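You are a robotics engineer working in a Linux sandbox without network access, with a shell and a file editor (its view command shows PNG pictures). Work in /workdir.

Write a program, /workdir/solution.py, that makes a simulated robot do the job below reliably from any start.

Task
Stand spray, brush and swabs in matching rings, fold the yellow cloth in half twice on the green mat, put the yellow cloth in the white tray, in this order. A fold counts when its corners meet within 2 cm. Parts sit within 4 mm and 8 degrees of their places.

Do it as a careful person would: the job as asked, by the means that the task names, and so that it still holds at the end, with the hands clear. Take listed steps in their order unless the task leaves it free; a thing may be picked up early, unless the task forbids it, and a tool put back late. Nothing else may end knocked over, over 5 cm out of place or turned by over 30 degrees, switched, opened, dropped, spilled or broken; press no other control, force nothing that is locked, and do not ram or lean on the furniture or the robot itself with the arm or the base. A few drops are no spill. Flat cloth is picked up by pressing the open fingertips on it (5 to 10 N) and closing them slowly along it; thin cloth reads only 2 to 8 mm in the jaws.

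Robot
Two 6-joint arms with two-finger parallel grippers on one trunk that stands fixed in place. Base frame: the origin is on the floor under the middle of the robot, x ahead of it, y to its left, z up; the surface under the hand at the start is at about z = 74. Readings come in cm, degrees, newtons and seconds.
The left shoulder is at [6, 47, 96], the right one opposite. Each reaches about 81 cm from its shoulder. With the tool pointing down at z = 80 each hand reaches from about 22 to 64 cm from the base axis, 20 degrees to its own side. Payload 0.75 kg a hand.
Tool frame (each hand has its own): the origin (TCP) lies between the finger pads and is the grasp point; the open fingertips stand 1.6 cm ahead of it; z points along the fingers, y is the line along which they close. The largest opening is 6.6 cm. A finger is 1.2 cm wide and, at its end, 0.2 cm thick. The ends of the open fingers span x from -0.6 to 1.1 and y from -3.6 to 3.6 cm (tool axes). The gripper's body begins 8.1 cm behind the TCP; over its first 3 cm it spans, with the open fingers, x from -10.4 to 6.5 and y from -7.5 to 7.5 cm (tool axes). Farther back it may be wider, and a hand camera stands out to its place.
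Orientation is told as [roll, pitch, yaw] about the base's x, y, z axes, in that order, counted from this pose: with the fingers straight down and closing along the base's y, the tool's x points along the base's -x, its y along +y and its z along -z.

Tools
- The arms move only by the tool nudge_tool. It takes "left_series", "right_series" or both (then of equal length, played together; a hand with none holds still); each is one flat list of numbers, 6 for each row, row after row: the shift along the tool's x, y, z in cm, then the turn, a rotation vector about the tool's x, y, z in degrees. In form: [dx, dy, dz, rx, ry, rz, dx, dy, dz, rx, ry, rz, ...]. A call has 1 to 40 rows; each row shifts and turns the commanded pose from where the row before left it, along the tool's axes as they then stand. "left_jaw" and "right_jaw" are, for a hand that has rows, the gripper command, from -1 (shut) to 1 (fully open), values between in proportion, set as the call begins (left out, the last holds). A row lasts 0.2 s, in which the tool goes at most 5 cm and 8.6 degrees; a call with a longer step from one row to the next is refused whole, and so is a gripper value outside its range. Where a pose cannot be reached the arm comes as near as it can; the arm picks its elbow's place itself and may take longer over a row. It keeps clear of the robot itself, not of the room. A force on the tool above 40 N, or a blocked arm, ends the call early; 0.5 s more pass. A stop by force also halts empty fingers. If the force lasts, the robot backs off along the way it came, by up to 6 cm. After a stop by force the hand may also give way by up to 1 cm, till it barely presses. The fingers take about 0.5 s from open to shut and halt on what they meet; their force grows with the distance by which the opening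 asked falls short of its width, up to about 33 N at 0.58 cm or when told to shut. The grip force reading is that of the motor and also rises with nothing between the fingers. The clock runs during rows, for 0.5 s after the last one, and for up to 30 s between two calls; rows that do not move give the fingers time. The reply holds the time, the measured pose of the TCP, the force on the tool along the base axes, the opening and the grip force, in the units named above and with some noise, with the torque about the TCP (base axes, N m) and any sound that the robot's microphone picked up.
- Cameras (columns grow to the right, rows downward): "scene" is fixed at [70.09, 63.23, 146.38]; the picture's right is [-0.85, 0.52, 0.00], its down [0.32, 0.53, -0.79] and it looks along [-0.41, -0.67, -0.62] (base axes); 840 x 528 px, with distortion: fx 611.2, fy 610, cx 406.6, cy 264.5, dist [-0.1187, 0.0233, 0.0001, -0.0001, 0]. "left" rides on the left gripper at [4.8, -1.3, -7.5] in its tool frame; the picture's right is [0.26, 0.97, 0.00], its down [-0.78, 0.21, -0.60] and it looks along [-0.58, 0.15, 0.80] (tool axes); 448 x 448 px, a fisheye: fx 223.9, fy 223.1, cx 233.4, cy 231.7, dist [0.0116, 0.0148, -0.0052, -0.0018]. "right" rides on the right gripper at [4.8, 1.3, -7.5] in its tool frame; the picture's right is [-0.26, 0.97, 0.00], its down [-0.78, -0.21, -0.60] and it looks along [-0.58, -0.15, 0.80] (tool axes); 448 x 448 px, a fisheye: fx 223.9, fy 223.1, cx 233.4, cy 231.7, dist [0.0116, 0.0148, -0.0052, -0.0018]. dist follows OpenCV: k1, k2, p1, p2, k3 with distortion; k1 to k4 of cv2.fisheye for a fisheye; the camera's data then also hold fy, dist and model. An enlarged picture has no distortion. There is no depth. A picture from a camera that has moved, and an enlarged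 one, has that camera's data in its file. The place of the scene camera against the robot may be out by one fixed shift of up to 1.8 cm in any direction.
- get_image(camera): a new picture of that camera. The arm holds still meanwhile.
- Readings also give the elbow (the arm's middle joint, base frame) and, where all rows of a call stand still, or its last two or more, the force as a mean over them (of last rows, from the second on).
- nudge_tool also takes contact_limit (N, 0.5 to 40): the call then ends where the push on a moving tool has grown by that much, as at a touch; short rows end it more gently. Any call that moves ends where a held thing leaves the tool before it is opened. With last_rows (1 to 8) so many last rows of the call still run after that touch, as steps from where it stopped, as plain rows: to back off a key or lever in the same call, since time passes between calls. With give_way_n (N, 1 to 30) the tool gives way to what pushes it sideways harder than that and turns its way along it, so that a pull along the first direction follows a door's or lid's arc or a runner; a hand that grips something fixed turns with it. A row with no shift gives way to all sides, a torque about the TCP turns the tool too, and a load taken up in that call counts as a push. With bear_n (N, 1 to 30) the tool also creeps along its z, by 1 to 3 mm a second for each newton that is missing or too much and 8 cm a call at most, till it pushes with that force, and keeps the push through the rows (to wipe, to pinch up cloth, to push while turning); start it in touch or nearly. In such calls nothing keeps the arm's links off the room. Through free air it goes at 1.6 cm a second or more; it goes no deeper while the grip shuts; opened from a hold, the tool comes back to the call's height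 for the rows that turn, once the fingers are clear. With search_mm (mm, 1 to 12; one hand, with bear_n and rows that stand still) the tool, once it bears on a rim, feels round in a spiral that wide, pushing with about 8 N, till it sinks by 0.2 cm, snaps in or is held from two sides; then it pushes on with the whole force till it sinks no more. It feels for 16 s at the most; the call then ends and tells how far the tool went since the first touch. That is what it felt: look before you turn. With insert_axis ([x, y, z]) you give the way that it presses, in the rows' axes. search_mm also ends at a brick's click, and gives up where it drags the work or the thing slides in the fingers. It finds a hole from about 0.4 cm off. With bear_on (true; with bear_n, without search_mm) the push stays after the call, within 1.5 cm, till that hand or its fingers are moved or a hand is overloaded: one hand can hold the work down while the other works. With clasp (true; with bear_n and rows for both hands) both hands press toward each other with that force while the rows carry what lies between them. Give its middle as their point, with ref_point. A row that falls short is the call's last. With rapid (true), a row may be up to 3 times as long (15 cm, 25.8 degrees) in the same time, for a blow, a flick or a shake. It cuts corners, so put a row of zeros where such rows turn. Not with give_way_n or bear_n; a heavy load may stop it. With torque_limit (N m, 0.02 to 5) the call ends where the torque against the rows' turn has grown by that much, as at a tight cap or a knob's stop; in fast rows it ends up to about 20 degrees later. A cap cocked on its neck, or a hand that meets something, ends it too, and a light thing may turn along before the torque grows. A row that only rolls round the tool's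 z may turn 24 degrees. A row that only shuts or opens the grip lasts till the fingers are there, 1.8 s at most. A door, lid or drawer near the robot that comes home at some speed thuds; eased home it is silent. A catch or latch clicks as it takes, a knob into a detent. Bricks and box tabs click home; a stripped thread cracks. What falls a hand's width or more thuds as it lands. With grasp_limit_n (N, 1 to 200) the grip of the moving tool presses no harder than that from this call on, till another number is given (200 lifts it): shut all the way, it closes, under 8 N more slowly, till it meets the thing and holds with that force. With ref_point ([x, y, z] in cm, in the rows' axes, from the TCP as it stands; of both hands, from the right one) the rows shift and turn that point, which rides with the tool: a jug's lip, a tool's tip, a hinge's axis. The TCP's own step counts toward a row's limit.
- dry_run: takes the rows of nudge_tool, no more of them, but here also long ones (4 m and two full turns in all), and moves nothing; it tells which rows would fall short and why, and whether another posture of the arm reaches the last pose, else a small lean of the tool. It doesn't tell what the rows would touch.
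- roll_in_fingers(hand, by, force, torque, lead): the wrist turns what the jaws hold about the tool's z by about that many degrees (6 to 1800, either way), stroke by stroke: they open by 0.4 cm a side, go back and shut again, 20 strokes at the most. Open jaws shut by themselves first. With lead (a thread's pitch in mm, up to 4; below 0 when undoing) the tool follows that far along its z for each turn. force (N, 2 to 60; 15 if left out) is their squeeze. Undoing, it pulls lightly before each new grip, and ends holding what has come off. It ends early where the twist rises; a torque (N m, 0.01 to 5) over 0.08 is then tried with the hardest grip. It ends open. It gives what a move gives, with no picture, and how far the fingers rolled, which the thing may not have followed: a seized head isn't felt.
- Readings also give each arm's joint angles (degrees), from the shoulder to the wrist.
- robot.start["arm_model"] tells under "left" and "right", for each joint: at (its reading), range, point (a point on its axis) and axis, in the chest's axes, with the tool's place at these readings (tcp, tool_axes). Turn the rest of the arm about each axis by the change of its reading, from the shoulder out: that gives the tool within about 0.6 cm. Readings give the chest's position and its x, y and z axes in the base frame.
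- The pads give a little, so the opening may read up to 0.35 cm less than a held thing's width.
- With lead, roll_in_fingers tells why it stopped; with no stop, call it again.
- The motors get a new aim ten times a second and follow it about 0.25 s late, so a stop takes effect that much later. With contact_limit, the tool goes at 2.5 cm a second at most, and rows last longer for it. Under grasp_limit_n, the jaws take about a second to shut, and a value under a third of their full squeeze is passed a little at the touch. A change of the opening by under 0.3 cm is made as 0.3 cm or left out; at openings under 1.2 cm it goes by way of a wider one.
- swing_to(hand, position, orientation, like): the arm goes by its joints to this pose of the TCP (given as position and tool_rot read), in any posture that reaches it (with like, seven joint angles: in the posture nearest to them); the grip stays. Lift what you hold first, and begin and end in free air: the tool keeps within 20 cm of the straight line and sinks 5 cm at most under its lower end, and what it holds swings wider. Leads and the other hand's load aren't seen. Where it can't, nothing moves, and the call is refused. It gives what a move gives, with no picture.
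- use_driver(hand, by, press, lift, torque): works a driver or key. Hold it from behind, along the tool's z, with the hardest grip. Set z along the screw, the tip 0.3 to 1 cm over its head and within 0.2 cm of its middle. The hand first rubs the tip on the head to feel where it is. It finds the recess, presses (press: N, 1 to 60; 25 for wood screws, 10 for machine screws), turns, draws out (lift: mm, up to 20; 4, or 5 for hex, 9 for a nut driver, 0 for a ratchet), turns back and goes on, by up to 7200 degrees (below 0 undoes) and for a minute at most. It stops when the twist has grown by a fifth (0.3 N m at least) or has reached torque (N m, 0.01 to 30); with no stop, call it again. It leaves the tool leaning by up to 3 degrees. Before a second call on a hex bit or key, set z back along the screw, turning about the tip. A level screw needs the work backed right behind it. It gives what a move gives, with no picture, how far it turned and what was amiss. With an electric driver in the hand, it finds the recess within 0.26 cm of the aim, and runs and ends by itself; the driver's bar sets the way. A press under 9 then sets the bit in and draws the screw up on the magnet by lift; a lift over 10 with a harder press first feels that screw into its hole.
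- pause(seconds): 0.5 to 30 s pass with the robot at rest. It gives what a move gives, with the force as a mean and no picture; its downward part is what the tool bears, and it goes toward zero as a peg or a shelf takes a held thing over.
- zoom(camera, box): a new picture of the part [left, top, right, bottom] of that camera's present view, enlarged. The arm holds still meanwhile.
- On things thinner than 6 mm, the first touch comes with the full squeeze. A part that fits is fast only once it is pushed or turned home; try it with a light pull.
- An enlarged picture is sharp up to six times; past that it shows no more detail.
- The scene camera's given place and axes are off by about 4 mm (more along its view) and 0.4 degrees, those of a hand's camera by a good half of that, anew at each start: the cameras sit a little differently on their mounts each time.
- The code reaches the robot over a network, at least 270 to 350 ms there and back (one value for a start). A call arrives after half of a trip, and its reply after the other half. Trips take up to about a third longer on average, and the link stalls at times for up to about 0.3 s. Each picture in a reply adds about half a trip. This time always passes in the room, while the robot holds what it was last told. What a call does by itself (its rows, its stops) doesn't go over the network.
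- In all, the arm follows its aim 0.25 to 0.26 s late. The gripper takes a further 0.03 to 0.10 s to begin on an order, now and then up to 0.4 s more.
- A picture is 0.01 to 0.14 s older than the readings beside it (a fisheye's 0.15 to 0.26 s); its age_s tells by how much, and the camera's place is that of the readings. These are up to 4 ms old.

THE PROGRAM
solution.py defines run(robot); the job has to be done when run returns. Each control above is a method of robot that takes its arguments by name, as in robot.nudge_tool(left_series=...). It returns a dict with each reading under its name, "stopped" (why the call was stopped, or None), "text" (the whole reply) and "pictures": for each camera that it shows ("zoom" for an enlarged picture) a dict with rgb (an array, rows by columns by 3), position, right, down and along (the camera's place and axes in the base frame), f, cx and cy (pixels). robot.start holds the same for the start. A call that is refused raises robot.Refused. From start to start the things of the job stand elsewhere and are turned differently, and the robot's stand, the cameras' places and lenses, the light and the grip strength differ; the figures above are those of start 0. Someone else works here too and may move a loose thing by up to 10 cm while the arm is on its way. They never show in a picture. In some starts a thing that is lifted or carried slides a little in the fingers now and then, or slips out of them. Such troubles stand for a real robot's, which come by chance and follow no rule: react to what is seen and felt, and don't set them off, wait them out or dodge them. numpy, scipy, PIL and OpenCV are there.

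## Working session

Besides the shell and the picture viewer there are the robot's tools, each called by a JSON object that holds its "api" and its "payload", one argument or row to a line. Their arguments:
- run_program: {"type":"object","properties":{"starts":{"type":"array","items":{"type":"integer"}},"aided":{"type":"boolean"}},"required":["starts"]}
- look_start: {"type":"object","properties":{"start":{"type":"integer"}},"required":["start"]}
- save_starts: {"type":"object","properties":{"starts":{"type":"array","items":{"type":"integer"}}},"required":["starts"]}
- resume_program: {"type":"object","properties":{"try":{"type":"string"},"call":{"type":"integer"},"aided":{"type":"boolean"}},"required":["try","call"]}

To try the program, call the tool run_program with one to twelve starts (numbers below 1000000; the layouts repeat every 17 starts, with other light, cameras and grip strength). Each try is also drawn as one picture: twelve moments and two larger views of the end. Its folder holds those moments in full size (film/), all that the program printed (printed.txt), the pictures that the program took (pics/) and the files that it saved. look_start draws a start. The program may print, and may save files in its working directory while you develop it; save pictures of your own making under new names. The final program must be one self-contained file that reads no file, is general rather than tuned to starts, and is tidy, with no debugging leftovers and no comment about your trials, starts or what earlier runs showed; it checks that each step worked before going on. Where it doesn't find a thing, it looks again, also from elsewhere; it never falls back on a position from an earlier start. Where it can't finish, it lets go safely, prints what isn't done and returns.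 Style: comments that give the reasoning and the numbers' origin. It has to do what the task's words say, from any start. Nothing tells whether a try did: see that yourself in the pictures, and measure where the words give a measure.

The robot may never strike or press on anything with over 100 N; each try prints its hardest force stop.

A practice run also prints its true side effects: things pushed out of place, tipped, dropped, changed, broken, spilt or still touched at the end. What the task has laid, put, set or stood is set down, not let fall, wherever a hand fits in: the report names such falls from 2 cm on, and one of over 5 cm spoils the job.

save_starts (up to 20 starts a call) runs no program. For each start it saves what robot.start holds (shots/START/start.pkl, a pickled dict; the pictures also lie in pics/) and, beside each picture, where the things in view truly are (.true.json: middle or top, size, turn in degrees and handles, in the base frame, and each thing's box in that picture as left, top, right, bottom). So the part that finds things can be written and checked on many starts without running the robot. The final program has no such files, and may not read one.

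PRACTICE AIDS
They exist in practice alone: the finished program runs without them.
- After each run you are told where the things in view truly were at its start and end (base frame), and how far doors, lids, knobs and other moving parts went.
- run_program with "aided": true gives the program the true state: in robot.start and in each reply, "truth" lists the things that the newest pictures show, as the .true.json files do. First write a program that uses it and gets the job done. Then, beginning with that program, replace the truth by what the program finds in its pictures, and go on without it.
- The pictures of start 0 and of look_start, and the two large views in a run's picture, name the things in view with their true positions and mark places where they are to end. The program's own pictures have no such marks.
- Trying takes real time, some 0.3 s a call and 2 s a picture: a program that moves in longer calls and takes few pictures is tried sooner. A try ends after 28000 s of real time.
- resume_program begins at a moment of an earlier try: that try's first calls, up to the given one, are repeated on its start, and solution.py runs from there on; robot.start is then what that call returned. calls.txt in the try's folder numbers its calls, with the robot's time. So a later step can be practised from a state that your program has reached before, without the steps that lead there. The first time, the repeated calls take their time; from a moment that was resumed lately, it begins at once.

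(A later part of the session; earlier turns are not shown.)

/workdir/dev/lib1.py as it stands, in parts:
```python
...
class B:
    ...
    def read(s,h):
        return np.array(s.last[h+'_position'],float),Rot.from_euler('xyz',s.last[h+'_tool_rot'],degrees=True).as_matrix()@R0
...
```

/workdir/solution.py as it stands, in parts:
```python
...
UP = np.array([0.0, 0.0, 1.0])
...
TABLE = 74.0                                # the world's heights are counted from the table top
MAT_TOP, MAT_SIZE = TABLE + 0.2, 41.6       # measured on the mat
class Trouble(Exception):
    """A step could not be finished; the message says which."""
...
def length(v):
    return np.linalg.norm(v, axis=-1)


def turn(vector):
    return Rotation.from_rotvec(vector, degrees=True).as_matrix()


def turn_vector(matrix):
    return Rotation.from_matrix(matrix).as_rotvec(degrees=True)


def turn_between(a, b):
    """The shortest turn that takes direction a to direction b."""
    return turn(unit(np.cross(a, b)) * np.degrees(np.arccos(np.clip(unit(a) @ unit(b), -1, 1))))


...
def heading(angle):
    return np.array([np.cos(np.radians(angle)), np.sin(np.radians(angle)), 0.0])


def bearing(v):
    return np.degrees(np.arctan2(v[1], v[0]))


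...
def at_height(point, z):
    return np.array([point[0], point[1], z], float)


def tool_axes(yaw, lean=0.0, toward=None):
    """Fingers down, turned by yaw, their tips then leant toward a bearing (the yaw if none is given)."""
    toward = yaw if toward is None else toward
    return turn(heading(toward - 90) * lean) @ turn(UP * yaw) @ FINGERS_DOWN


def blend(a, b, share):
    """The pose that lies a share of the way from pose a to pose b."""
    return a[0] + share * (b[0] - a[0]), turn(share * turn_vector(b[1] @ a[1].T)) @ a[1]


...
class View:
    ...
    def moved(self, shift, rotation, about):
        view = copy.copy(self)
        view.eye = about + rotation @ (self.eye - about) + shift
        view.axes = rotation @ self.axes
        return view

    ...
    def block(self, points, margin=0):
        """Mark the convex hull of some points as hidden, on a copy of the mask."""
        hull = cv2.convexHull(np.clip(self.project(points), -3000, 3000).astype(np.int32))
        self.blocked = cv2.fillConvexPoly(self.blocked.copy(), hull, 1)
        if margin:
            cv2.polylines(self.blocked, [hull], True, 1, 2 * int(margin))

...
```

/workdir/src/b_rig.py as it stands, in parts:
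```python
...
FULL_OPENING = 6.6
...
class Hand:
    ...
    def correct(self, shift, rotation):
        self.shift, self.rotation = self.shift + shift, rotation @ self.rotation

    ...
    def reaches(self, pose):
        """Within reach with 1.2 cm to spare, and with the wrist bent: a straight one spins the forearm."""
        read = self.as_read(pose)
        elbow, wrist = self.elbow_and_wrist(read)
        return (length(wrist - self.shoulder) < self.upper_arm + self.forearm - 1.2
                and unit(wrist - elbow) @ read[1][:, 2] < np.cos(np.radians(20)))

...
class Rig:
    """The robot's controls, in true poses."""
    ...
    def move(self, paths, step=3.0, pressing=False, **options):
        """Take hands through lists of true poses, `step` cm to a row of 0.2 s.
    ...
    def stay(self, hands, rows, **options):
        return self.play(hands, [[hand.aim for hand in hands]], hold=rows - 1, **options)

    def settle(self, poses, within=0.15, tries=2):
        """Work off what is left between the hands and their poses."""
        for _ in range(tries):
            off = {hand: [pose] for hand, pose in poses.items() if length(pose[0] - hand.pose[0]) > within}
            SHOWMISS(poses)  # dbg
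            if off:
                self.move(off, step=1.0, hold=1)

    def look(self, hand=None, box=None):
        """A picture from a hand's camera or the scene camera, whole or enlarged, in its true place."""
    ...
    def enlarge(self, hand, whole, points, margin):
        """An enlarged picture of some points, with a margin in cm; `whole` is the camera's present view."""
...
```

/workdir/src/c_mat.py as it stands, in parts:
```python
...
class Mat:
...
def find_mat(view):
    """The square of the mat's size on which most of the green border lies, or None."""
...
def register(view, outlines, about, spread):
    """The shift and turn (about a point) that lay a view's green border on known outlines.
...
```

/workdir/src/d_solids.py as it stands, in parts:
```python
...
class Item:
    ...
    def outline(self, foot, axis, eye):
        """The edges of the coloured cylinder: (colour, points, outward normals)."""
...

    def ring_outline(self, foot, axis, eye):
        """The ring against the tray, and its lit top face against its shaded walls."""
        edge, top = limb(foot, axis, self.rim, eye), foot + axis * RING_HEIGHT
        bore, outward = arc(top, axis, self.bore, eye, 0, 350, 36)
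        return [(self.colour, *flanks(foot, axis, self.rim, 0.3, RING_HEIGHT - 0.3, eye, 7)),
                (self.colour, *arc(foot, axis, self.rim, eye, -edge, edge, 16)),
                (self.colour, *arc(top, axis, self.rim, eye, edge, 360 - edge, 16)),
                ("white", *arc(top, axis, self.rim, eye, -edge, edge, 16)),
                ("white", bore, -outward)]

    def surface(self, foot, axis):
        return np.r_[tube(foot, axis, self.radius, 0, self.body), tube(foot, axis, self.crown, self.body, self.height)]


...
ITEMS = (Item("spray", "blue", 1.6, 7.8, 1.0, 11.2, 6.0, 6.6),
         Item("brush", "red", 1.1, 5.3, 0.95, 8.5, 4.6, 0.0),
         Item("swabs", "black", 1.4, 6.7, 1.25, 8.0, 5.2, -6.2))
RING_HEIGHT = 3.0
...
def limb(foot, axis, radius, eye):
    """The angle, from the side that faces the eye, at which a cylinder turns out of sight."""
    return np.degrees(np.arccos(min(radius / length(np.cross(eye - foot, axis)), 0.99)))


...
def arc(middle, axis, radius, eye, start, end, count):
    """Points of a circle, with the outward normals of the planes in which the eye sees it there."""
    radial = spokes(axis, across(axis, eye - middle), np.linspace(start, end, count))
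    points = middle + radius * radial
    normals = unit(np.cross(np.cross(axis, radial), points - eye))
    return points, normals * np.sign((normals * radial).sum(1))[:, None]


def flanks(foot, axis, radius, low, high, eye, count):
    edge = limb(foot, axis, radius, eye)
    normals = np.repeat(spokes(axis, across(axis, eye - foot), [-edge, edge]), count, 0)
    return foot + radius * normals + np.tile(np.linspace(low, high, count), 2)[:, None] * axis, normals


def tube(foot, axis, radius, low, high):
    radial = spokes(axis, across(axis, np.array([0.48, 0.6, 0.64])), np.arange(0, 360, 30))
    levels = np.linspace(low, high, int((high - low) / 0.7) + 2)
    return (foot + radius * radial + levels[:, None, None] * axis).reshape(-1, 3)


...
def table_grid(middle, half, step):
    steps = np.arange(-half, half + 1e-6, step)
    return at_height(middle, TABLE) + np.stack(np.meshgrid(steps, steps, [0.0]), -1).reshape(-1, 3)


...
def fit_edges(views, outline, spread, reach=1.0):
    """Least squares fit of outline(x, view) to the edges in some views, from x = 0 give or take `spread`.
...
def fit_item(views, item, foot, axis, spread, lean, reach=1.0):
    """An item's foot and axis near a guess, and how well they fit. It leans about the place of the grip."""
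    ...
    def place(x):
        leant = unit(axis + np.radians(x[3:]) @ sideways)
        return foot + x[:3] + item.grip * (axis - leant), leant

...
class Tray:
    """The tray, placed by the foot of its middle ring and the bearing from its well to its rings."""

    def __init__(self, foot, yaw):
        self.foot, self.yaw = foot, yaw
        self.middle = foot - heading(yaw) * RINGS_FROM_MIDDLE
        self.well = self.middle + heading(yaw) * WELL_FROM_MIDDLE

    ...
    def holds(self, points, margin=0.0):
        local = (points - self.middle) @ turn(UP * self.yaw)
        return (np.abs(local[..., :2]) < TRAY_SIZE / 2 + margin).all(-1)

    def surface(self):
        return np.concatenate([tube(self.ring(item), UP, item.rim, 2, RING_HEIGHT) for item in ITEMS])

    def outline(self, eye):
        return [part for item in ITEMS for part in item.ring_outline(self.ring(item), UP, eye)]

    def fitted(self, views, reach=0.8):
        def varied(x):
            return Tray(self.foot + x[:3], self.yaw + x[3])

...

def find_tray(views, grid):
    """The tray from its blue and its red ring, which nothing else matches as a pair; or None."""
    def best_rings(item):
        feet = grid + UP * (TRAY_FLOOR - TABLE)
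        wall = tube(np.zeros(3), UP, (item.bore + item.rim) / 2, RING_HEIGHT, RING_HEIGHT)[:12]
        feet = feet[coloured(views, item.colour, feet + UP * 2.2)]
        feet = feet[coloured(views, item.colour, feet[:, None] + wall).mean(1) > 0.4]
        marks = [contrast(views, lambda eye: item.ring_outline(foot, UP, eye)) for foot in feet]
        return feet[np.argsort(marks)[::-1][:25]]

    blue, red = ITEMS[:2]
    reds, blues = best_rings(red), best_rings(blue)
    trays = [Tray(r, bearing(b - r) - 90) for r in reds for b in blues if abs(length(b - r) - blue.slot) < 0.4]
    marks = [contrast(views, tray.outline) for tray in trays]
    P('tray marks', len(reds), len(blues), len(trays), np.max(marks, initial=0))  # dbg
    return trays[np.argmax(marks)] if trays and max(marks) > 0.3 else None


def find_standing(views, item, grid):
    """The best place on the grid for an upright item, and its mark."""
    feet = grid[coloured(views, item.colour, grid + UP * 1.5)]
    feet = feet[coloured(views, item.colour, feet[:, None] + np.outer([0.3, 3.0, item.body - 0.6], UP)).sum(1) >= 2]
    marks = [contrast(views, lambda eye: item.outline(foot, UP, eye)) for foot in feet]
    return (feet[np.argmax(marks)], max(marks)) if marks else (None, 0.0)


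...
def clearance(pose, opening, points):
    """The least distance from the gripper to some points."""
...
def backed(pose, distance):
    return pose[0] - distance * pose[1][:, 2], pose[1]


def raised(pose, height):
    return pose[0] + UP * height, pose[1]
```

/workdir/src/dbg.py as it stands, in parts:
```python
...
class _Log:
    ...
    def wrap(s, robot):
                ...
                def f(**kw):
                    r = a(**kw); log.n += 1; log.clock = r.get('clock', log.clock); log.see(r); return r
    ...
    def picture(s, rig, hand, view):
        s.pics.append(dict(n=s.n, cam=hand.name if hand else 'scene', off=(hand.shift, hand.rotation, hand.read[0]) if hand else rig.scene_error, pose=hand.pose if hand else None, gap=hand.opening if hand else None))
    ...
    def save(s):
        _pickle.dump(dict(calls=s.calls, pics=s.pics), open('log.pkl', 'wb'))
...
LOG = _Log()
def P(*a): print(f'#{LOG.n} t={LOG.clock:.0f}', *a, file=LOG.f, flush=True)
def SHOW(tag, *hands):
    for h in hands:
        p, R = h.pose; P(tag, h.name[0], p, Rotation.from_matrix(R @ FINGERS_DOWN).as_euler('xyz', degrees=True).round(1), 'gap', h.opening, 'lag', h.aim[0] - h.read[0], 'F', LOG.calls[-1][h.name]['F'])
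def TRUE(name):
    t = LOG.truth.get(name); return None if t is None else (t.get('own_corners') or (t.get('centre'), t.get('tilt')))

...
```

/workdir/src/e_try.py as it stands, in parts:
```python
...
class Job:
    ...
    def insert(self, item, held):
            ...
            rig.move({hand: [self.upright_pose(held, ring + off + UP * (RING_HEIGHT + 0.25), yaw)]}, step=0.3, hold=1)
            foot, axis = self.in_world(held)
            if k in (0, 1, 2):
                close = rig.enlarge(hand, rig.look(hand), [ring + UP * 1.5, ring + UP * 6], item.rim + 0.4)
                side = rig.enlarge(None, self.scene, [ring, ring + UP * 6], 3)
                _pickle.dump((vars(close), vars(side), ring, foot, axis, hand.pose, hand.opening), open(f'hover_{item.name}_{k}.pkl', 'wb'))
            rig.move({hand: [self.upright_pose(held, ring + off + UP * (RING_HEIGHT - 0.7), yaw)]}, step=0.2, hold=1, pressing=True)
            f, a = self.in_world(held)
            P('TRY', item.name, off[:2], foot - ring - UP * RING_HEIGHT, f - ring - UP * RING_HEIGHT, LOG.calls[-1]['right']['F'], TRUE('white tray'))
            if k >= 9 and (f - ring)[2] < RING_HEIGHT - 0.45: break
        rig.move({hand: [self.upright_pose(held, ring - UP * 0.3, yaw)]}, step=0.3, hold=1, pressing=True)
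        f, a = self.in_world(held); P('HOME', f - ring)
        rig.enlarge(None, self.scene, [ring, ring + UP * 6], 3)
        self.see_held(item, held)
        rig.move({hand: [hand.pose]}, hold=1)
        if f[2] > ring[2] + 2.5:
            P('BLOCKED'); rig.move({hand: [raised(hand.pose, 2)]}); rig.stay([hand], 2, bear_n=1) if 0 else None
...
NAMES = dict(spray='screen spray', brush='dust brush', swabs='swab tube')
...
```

```bash
cd /workdir; cat dev/e5.py dev/ortho.py
```

```text
VARS=[dict(phi=45,d=3,rot=90,te=0),dict(phi=45,d=3,rot=90,te=40),dict(phi=45,d=2.2,rot=90,te=40),dict(phi=45,d=3,rot=135,te=0),
dict(phi=60,d=2.5,rot=120,te=0),dict(phi=60,d=2.5,rot=120,te=40),dict(phi=80,d=2.2,rot=160,te=0),dict(phi=80,d=2.2,rot=160,te=40),
dict(phi=80,d=3,rot=160,te=40),dict(phi=80,d=2.2,rot=0,te=55,az=0),dict(phi=80,d=2.2,rot=90,te=45,az=30),dict(phi=80,d=1.5,rot=160,te=20)]
def exp(b):
    V=VARS[VAR%len(VARS)]; P(V); b.setup()
    c=b.cloth(); u,v,yaw=frame(c); far={'left':c[3],'right':c[2]}; near={'left':c[0],'right':c[1]}
    phi=V['phi']; d=V['d']; W=d+1.0; out={}; inner={}; Rs={}; t0={}
    for h in H:
        n=dirv(yaw+SG[h]*phi); out[h]=n; ty=yaw+SG[h]*(phi-90)
        inner[h]=far[h]-u*(0.5 if phi>60 else 0)-n*d
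        t0[h]=need_tilt(h,inner[h]+n*W/2+up*1.5,ty); Rs[h]=rv(np.cross(up,n)*1.5)@ori(ty,t0[h])
    pinch(b,inner,out,Rs,W); b.cloth('lift')
    paths={}
    for h in H:
        off=far[h]-inner[h]; e=near[h]+u*(off@u-0.5)-v*(off@v); e[2]=75.3; p0=inner[h].copy(); p0[2]=tip(b,h)[2]
        ty=yaw+SG[h]*(phi-90); paths[h]=[]
        T0=dirv(ty)*t0[h]; T1=dirv(yaw-SG[h]*V.get('az',phi))*V['te']
        for a in np.linspace(0,np.pi,17)[1:]:
            f=(1-np.cos(a))/2; g=smooth((a/np.pi-.1)/.75); T=T0*(1-f)+T1*f
            R=ori(ty-SG[h]*V['rot']*g,np.linalg.norm(T),np.degrees(np.arctan2(T[1],T[0])))
            paths[h].append(at_tip(p0*(1-f)+e*f+up*10.5*np.sin(a),R))
    b.path({h:paths[h][:8] for h in H},step=2); b.show('top'); b.zoom_at(c.mean(0)+up*4,18)
    b.path({h:paths[h][8:] for h in H},step=2,hold=1); b.fix({h:paths[h][-1] for h in H}); b.show('end'); b.zoom_at(c.mean(0)-u*8,18); b.cloth('end')
    b.still(H,n=4,jaw={h:3 for h in H}); b.rel({h:up*2+(-u+SG[h]*v)*2 for h in H},step=1); b.rel({h:up*14+SG[h]*v*8-u*4 for h in H})
    b.zoom_at(c.mean(0)-u*8,16); b.cloth('RESULT')
import sys,glob,re
from cam import *
def ortho(v,x0,x1,y0,y1,z=74.6,ppc=10):
    xs=np.arange(x1,x0,-1/ppc); ys=np.arange(y1,y0,-1/ppc); X,Y=np.meshgrid(xs,ys,indexing='ij')
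    uv=v.project(np.c_[X.ravel(),Y.ravel(),np.full(X.size,z)]).reshape(X.shape+(2,))
    return np.clip(v.sample(uv),0,255).astype(np.uint8)
def runs(n): return sorted(glob.glob(f'/workdir/runs/{int(n):03d}_*'),key=lambda r:int(re.findall(r'start(\d+)',r)[0]))
def tile(ims,cols,out='/tmp/a.png'):
    h=max(m.shape[0] for m in ims); w=max(m.shape[1] for m in ims); W=np.zeros((h*(-(-len(ims)//cols)),w*cols,3),np.uint8)
    for i,m in enumerate(ims): W[i//cols*h:i//cols*h+m.shape[0],i%cols*w:i%cols*w+m.shape[1]]=m
    Image.fromarray(W).save(out)
if __name__=='__main__':
    ims=[]; k=int(sys.argv[2]) if len(sys.argv)>2 else -1; box=eval(sys.argv[3]) if len(sys.argv)>3 else (24,50,-14,27)
    for r in runs(sys.argv[1]):
        o=open(r+'/out.txt').read().split('\n'); print(r.split('_')[-1],o[0],' '.join(re.findall(r'gap=[\d.]+',' '.join(l for l in o if ' lift ' in l))))
        for l in o:
            if l.startswith(('RESULT','STOP')): print('    ',re.sub(r'cloth \[\[.*\]\]','',l)[:150])
        f=sorted(glob.glob(r+'/pics/*zoom.png'))
        if not f: continue
        m=ortho(load(f[k]),*box).copy(); cv2.putText(m,r.split('start')[-1],(3,16),0,.6,(255,0,255),2); ims.append(m)
    tile(ims,4)
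```

```bash
cd /workdir/src; mkdir -p old; mv e_items.py e_try.py x_lag.py old/
python3 - <<'E'
s=open('d_solids.py').read()
s=s.replace('''    def ring_outline(self, foot, axis, eye):
        """The ring against the tray, and its lit top face against its shaded walls."""
        edge, top = limb(foot, axis, self.rim, eye), foot + axis * RING_HEIGHT
        bore, outward = arc(top, axis, self.bore, eye, 0, 350, 36)
        return [(self.colour, *flanks(foot, axis, self.rim, 0.3, RING_HEIGHT - 0.3, eye, 7)),
                (self.colour, *arc(foot, axis, self.rim, eye, -edge, edge, 16)),
                (self.colour, *arc(top, axis, self.rim, eye, edge, 360 - edge, 16)),
                ("white", *arc(top, axis, self.rim, eye, -edge, edge, 16)),
                ("white", bore, -outward)]
''','''    def outline_over_ring(self, foot, eye):
        return [(self.colour, *flanks(foot, UP, self.radius, RING_HEIGHT + 0.6, self.body - 0.2, eye, 12))]

    def ring_outline(self, foot, eye, filled=False):
        """The ring against the tray, and its lit top face against its shaded walls."""
        edge, top = limb(foot, UP, self.rim, eye), foot + UP * RING_HEIGHT
        near = [(self.colour, *flanks(foot, UP, self.rim, 0.3, RING_HEIGHT - 0.3, eye, 7)),
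                (self.colour, *arc(foot, UP, self.rim, eye, -edge, edge, 16)),
                ("white", *arc(top, UP, self.rim, eye, -edge, edge, 16))]
        if filled:
            return near + self.outline_over_ring(foot, eye)
        bore, outward = arc(top, UP, self.bore, eye, 0, 350, 36)
        return near + [(self.colour, *arc(top, UP, self.rim, eye, edge, 360 - edge, 16)), ("white", bore, -outward)]
''')
s=s.replace('''    def __init__(self, foot, yaw):
        self.foot, self.yaw = foot, yaw
''','''    def __init__(self, foot, yaw, filled):
        self.foot, self.yaw, self.filled = foot, yaw, filled   # filled: the items that stand in it
''')
s=s.replace('''        return np.concatenate([tube(self.ring(item), UP, item.rim, 2, RING_HEIGHT) for item in ITEMS])
''','''        return np.concatenate([tube(self.ring(item), UP, item.rim, 2, RING_HEIGHT) for item in ITEMS]
                              + [item.surface(self.ring(item), UP) for item in self.filled])
''')
s=s.replace("item.ring_outline(self.ring(item), UP, eye)]","item.ring_outline(self.ring(item), eye, item in self.filled)]")
s=s.replace("return Tray(self.foot + x[:3], self.yaw + x[3])","return Tray(self.foot + x[:3], self.yaw + x[3], self.filled)")
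s=s.replace("def find_tray(views, grid):","def find_tray(views, grid, filled):")
s=s.replace("item.ring_outline(foot, UP, eye)) for foot in feet]","item.ring_outline(foot, eye, item in filled)) for foot in feet]")
s=s.replace('''    trays = [Tray(r, bearing(b - r) - 90) for r in reds for b in blues if abs(length(b - r) - blue.slot) < 0.4]
''','''    trays = [Tray(r, bearing(b - r) - 90, filled) for r in reds for b in blues
             if abs(length(b - r) - blue.slot) < 0.4]
''')
open('d_solids.py','w').write(s)
E
cat > e_bench.py <<'E'
# ---------------------------------------------------------------- what is known of the bench

TRAVEL = TABLE + 16.5   # at this height of the TCP the whole hand clears the standing spray
GOOD_FIT = 0.55         # a right fit has 0.7 and more of its outline on edges, a wrong one under 0.5


class Bench:
    """Where the mat, the tray and the loose items were last seen, and the ways to look for them."""

    def __init__(self, robot):
        self.rig = Rig(robot)
        self.left, self.right = self.rig.hands
        self.mat = self.tray = None
        self.outlines = []   # landmarks for the cameras
        self.places = {}     # (foot, axis) of each item that isn't in its ring
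        self.filled = []     # the items that are

    def locate(self, hand, spread=(0.4, 1.5)):
        """Correct a hand's pose by what its camera sees of the mat; returns the corrected view."""
        view = self.rig.look(hand)
        about = hand.pose[0]
        shift, rotation, count = register(view, self.outlines, about, spread)
        P('locate', hand.name, shift, turn_vector(rotation), count)  # dbg
        if count < 60:
            return view
        hand.correct(shift, rotation)
        return view.moved(shift, rotation, about)

    def survey(self):
        """Find the mat, and calibrate all three cameras on it."""
        scene = self.rig.look()
        self.mat = find_mat(scene)
        if self.mat is None:
            # The arms may hide it: with the hands apart, any of the cameras will do.
            self.rig.move({hand: [(np.array([32, 22 * hand.side, TABLE + 30]), tool_axes(0))] for hand in self.rig.hands})
            scene = self.rig.look()
            self.mat = find_mat(scene) or find_mat(self.rig.look(self.left)) or find_mat(self.rig.look(self.right))
        if self.mat is None:
            raise Trouble("the green mat was not found")
        self.outlines = [(False, *self.mat.outline())]
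        self.rig.move({hand: [(self.mat.middle + [-10, 13 * hand.side, 18], tool_axes(0))] for hand in self.rig.hands},
                      step=4.5, hold=1)
        for hand in self.rig.hands:
            self.locate(hand, (2.0, 5.0))
        # The arms know the base frame better than the scene camera does, so the mat is placed by them.
        common = at_height((self.left.shift + self.right.shift) / 2, 0)
        self.mat = Mat(self.mat.middle - common, self.mat.yaw)
        self.outlines = [(False, *self.mat.outline())]
        for hand in self.rig.hands:
            hand.correct(-common, np.eye(3))
        self.rig.scene_error = register(scene, self.outlines, scene.eye, (2.0, 0.5))[:2]
        P('mat', self.mat.middle, self.mat.yaw, self.left.shift, self.right.shift)  # dbg

    def parked(self, hand):
        """A pose beside the mat's near corner, out of the other hand's way."""
        return self.mat.middle + [-15, 28 * hand.side, 22], tool_axes(0)

    def travel(self, hand, pose, **options):
        """Go to a pose by way of the travelling height."""
        here = hand.pose
        path = [(at_height(here[0], max(here[0][2], TRAVEL)), here[1]),
                (at_height(pose[0], max(pose[0][2], TRAVEL)), pose[1]), pose]
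        return self.rig.move({hand: path}, hold=1, **options)

    def overview(self, spot):
        """Views of a spot from the right hand, above and in front of it, and from the scene camera."""
        hand = self.right
        yaw = bearing(spot - hand.shoulder)
        self.travel(hand, (at_height(spot, TABLE + 19) - heading(yaw) * 9, tool_axes(yaw, 25)),
                    jaws={hand: FULL_OPENING}, step=4.0)
        return [self.locate(hand), self.rig.look()]

    def overviews(self, spot):
        """One overview after another: first of a spot, then of the places round it."""
        for offset in ((0, 0), (4, 13), (4, -13), (-14, 8), (-14, -14), (0, 0)):
            yield self.overview(spot + np.r_[offset, 0])

    def work_area(self):
        """The table as far as the right hand reaches."""
        grid = table_grid(self.right.shoulder, 80, 0.4)
        return grid[(length(grid - at_height(self.right.shoulder, TABLE)) < 80) & (grid[:, 0] > 20)]

    def see_tray(self, views):
        """Follow the tray in the first view, or else look for it anew in all. Tells whether it was seen."""
        for anew in (False, True):
            guess = find_tray(views, self.work_area(), self.filled) if anew else self.tray
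            if guess is not None:
                tray, fit = guess.fitted(views[:1])
                P('tray', anew, tray.foot, round(tray.yaw, 1), round(fit, 2), TRUE('white tray'))  # dbg
                if fit > GOOD_FIT:
                    self.tray = tray
                    return True
        return False

    def beyond_tray(self):
        """The spot from which the rings and the things behind them show in one picture."""
        self.tray = self.tray or find_tray([self.rig.look()], self.work_area(), self.filled)
        if self.tray is None:
            return self.mat.middle + [8, -MAT_SIZE * 0.8, 0]   # the right arm's own part of the table
        return self.tray.foot + heading(self.tray.yaw) * 8

    def see_items(self, views):
        """Note which items stand in their rings and where the others are; those not seen are forgotten."""
        grid = self.work_area()
        grid = grid[~self.tray.holds(grid, 0.5) & (length(grid - self.tray.foot) < 40)]
        self.places = {}
        for item in ITEMS:
            if item in self.filled:
                continue
            foot, mark = find_standing(views, item, grid)
            if mark > 0.3:
                foot, _, fit = fit_item(views[:1], item, foot, UP, (1, 1, 0.3), 0.1, 0.8)
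                P('found', item.name, foot, round(mark, 2), round(fit, 2), TRUE(NAMES[item.name]))  # dbg
                if fit > GOOD_FIT:
                    self.places[item] = foot, UP

    def obstacles(self, but=None):
        return np.concatenate([self.tray.surface()] + [item.surface(*place) for item, place in self.places.items()
                                                       if item is not but])


E
cat > f_items.py <<'E'
# ---------------------------------------------------------------- standing an item in its ring

PAD = np.array([0.0, 0.0, 0.6])   # the middle of the pads' flat ends, in the tool frame
SQUEEZE = 25                      # newtons: firm, and under the full 33 that could dent a thin tube


class Stander:
    """Takes one item with the right hand and stands it in its ring."""

    def __init__(self, bench, item):
        self.bench, self.rig, self.hand, self.item = bench, bench.rig, bench.right, item
        self.held = None   # foot and axis in the tool frame

    def run(self):
        for _ in range(5):
            self.find()
            if self.pick() and self.carry() and self.insert() and self.is_home():
                self.bench.filled.append(self.item)
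                return
        raise Trouble(f"the {self.item.name} could not be stood in its ring")

    def find(self):
        for views in self.bench.overviews(self.bench.beyond_tray()):
            if self.bench.see_tray(views):
                self.bench.see_items(views)
                if self.item in self.bench.places:
                    return
        raise Trouble(f"the {self.item.name} or the tray was not found")

    def grip_pose(self, foot, axes):
        return foot + UP * self.item.grip - axes @ PAD, axes

    def plan_grip(self, foot):
        """The axes and opening that leave most room round the upright item.

        The tool leans 25 degrees or more in the plane of its pads: that gives reach, keeps the pads along
        the item, lifts the housing over its top and shows its foot to the camera.
        """
        hand, others, radial = self.hand, self.bench.obstacles(self.item), bearing(foot - self.hand.shoulder)
        best = -np.inf, None, None
        for yaw in radial + np.arange(-70, 71, 7):
            for lean in range(25, 55, 3):
                pose = self.grip_pose(foot, tool_axes(yaw, lean))
                if not (hand.reaches(pose) and hand.reaches(raised(pose, 8))):
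                    continue
                for play in (1.1, 0.8, 0.5):
                    opening = 2 * (self.item.radius + play)
                    room = min(clearance(p, opening, others) for p in (pose, backed(pose, 2), backed(pose, 5)))
                    mark = min(room, 1.2) + 0.6 * play - 0.004 * abs(yaw - radial) - 0.015 * lean
                    if mark > best[0]:
                        best = mark, pose[1], opening
                        P_ = np.round([room, yaw, lean, play], 1)  # dbg
        if best[1] is None:
            raise Trouble(f"the {self.item.name} is out of reach")
        P('plan', self.item.name, P_)  # dbg
        return best[1:]

    def pick(self):
        """Close in on the item with a fresh look before each step, since it may have been moved."""
        hand, rig, item = self.hand, self.rig, self.item
        foot = self.bench.places[item][0]
        axes, opening = self.plan_grip(foot)
        self.bench.travel(hand, backed(self.grip_pose(foot, axes), 9), jaws={hand: opening})
        for back, reach in ((3.0, 1.2), (0.0, 0.6), (0.0, 0.6)):
            foot, _, fit = fit_item([rig.look(hand)], item, foot, UP, (0.8, 0.8, 0.4), 0.5, reach)
            P('see', item.name, foot, round(fit, 2), TRUE(NAMES[item.name]))  # dbg
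            if fit < GOOD_FIT:
                return self.withdraw(opening)
            pose = backed(self.grip_pose(foot, axes), back)
            if length(pose[0] - hand.pose[0]) > 1:
                rig.move({hand: [pose]}, step=1.5, hold=1)
            else:
                rig.settle({hand: pose}, within=0.2, tries=1)
        self.held = self.in_hand(foot, UP)
        rig.stay([hand], 4, jaws={hand: 0}, grasp_limit_n=SQUEEZE)
        SHOW('gripped', hand)  # dbg
        return self.holding() or self.withdraw(opening)

    def holding(self):
        """The pads give, so the opening reads up to 0.35 cm under the item's width."""
        return -0.5 < self.hand.opening - 2 * self.item.radius < 0.3

    def withdraw(self, opening):
        """Open and back out along the fingers, the way they came. Returns False, for a step that failed."""
        self.rig.stay([self.hand], 4, jaws={self.hand: opening})
        pose = self.hand.pose
        self.rig.move({self.hand: [raised(backed(pose, 2), 1), raised(backed(pose, 8), 2)]}, step=1.2)
        return False

    def in_hand(self, foot, axis):
        point, axes = self.hand.pose
        return (foot - point) @ axes, axis @ axes

    def in_world(self, pose=None):
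        point, axes = pose or self.hand.pose
        return point + axes @ self.held[0], axes @ self.held[1]

    def see_held(self):
        """Measure how the item sits in the fingers now; it may have slid or turned in them."""
        item, (foot, axis) = self.item, self.in_world()
        view = self.rig.look(self.hand)
        grip, hinge = foot + axis * item.grip, self.hand.pose[1][:, 1]
        fits = []
        # It can only slide along itself and turn in the plane of the pads.
        for slid, turned in [(0, 0)] + [(s, t) for s in (0, 1, -1, 2) for t in (0, -10, 10, -20, 20)][1:]:
            axis = turn(hinge * turned) @ self.in_world()[1]
            fits.append(fit_item([view], item, grip - axis * (item.grip + slid), axis, (0.4, 0.4, 0.4), 5.0, 0.8))
            if fits[-1][2] > 0.85:
                break
        foot, axis, _ = max(fits, key=lambda fitted: fitted[2])
        close = self.rig.enlarge(self.hand, view, [foot, foot + axis * item.grip], item.radius + 0.4)
        foot, axis, fit = fit_item([close], item, foot, axis, (0.4, 0.4, 0.4), 5.0, 0.4)
        new = self.in_hand(foot, axis); P('held', item.name, len(fits), round(fit, 2), 'change', new[0] - self.held[0], np.degrees(new[1] - self.held[1]), TRUE(NAMES[item.name]))  # dbg
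        if fit > GOOD_FIT:
            self.held = self.in_hand(foot, axis)

    def upright_pose(self, foot, yaw):
        """The pose, at about that yaw, in which the held item stands upright with its foot at a place."""
        axes = tool_axes(yaw, np.degrees(np.arctan2(-self.held[1][0], -self.held[1][2])))
        axes = turn_between(axes @ self.held[1], UP) @ axes
        return foot - axes @ self.held[0], axes

    def plan_release(self, foot):
        """The yaw that leaves most room to stand the held item at a place, open the fingers and leave."""
        hand, item = self.hand, self.item
        others, radial = self.bench.obstacles(item), bearing(foot - hand.shoulder)
        others = others[length((others - foot)[:, :2]) > item.rim + 0.1]

        def mark(yaw):
            pose = self.upright_pose(foot, yaw)
            if not (hand.reaches(pose) and hand.reaches(raised(pose, 9))):
                return -np.inf
            room = min(clearance(p, 2 * item.radius + 1.4, others) for p in (pose, raised(pose, 3), backed(pose, 3)))
            return min(room, 1.5) - 0.01 * abs(yaw - radial)

        return max(radial + np.arange(-70, 71, 5), key=mark)

    def carry(self):
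        """Bring the item over its ring, no higher than the things on the way ask for."""
        hand, item, ring = self.hand, self.item, self.bench.tray.ring(self.item)
        self.yaw, others = self.plan_release(ring), self.bench.obstacles(item)
        near = cKDTree(others)
        for height in (6.5, 9.0, 10.5, 13.5):   # over the rings, the swabs, the brush and the spray
            start = raised(hand.pose, TABLE + height - self.in_world()[0][2])
            end = self.upright_pose(at_height(ring, TABLE + height), self.yaw)
            way = [blend(start, end, share) for share in np.linspace(0, 1, 15)]
            if all(clearance(pose, hand.opening, others) > 1.5
                   and near.query(item.surface(*self.in_world(pose)))[0].min() > 1.5 for pose in way):
                break
        P('carry', height, round(self.yaw))  # dbg
        self.rig.move({hand: [start, end]}, step=1.8, hold=1)
        return self.holding()

    def see_ring(self, ring):
        """The ring's foot, from a guess that may be 2 cm off; None if it isn't there."""
        def fitted(view, guess, spread, reach):
            view.block(self.item.surface(*self.in_world()), margin=0.01 * view.f[0])
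            x, fit = fit_edges([view], lambda x, view: self.item.ring_outline(guess + x, view.eye), spread, reach)
            P('  ring', guess + x, round(fit, 2))  # dbg
            return guess + x, fit

        view = self.rig.look(self.hand)
        offsets = [np.zeros(3)] + [heading(angle) * r for r in (1, 2) for angle in np.arange(0, 360, 60 / r)]
        for offset in offsets:
            foot, fit = fitted(view, ring + offset, (0.6, 0.6, 0.3), 0.7)
            if fit > 0.65:
                close = self.rig.enlarge(self.hand, view, [foot, foot + UP * RING_HEIGHT], self.item.rim + 0.6)
                foot, fit = fitted(close, foot, (0.3, 0.3, 0.1), 0.4)
                if fit > 0.65:
                    return foot
        return None

    def lower(self, foot, heights, step, **options):
        """Take the upright item's foot through some heights over a place; returns how far it stays above."""
        self.rig.move({self.hand: [self.upright_pose(foot + UP * h, self.yaw) for h in heights]},
                      step=step, hold=1, **options)
        return self.in_world()[0][2] - foot[2] - heights[-1]

    def insert(self):
        """Lower the item into its ring and let go.

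        The ring leaves 0.75 mm of play, and the bevel of the item's foot finds it from 2 mm off. The hand's
        camera sees both, so its own error drops out. A foot that lands on the rim stays behind its aim; it
        is lifted, measured again and tried beside.
        """
        bench, item = self.bench, self.item
        ring = bench.tray.ring(item)
        for offset in [np.zeros(3)] * 2 + [heading(angle) * 0.17 for angle in (0, 180, 90, 270, 45, 225)]:
            if not self.holding():
                return False
            self.see_held()
            ring = self.see_ring(ring)
            if ring is None:
                # The tray has been moved: look from higher up, and go there.
                self.lower(self.in_world()[0], [TABLE + 13.5 - self.in_world()[0][2]], 1.8)
                if bench.see_tray([self.rig.look(self.hand), self.rig.look()]):
                    self.carry()
                ring = bench.tray.ring(item)
                continue
            self.lower(ring + offset, [max(self.in_world()[0][2] - ring[2], RING_HEIGHT + 2), RING_HEIGHT + 1.2], 0.8)
            seen = self.see_ring(ring)
            if seen is None:
                continue
            ring = seen
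            behind = self.lower(ring + offset, [RING_HEIGHT + 0.7, RING_HEIGHT - 0.7], 0.25, pressing=True)
            P('ENTER', item.name, offset[:2], self.in_world()[0] - ring, LOG.calls[-1]['right']['F'])  # dbg
            if behind < 0.45 and self.lower(ring, [1.2], 0.4, pressing=True) < 0.6:
                behind = self.lower(ring, [-0.2], 0.4, pressing=True)
                P('HOME', self.in_world()[0] - ring, LOG.calls[-1]['right']['F'])  # dbg
                if behind < 0.8:
                    self.ring = ring
                    self.rig.move({self.hand: [self.hand.pose]}, hold=1)   # takes the push back
                    self.withdraw(2 * item.radius + 1.4)
                    return True
            self.lower(ring, [RING_HEIGHT + 2.4], 0.6)
        raise Trouble(f"the {item.name} would not go into its ring")

    def is_home(self):
        """Whether the item's sides show over its ring."""
        view = self.rig.look(self.hand)
        x, fit = fit_edges([view], lambda x, view: self.item.outline_over_ring(self.ring + x, view.eye), (0.2, 0.2, 0.01), 0.5)
        P('RESULT', self.item.name, x, round(fit, 2), TRUE(NAMES[self.item.name]), TRUE('white tray'))  # dbg
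        return fit > GOOD_FIT


E
cat > z_items.py <<'E'
def run(robot):
    robot = LOG.wrap(robot); LOG.drawing = False
    try:
        bench = Bench(robot)
        bench.survey()
        bench.rig.move({bench.left: [bench.parked(bench.left)]}, step=4.5)
        for item in ITEMS:
            Stander(bench, item).run()
    except Exception as e:
        import traceback; P('TROUBLE', traceback.format_exc()[-900:])
    finally:
        LOG.save()
E
echo "NAMES = dict(spray='screen spray', brush='dust brush', swabs='swab tube')" >> dbg.py; echo >> dbg.py
./mk.sh b_rig.py c_mat.py d_solids.py e_bench.py f_items.py z_items.py; python3 -m pyflakes ../solution.py 2>&1 | head
```

```text
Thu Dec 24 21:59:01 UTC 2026
python3.13: No module named pyflakes
```

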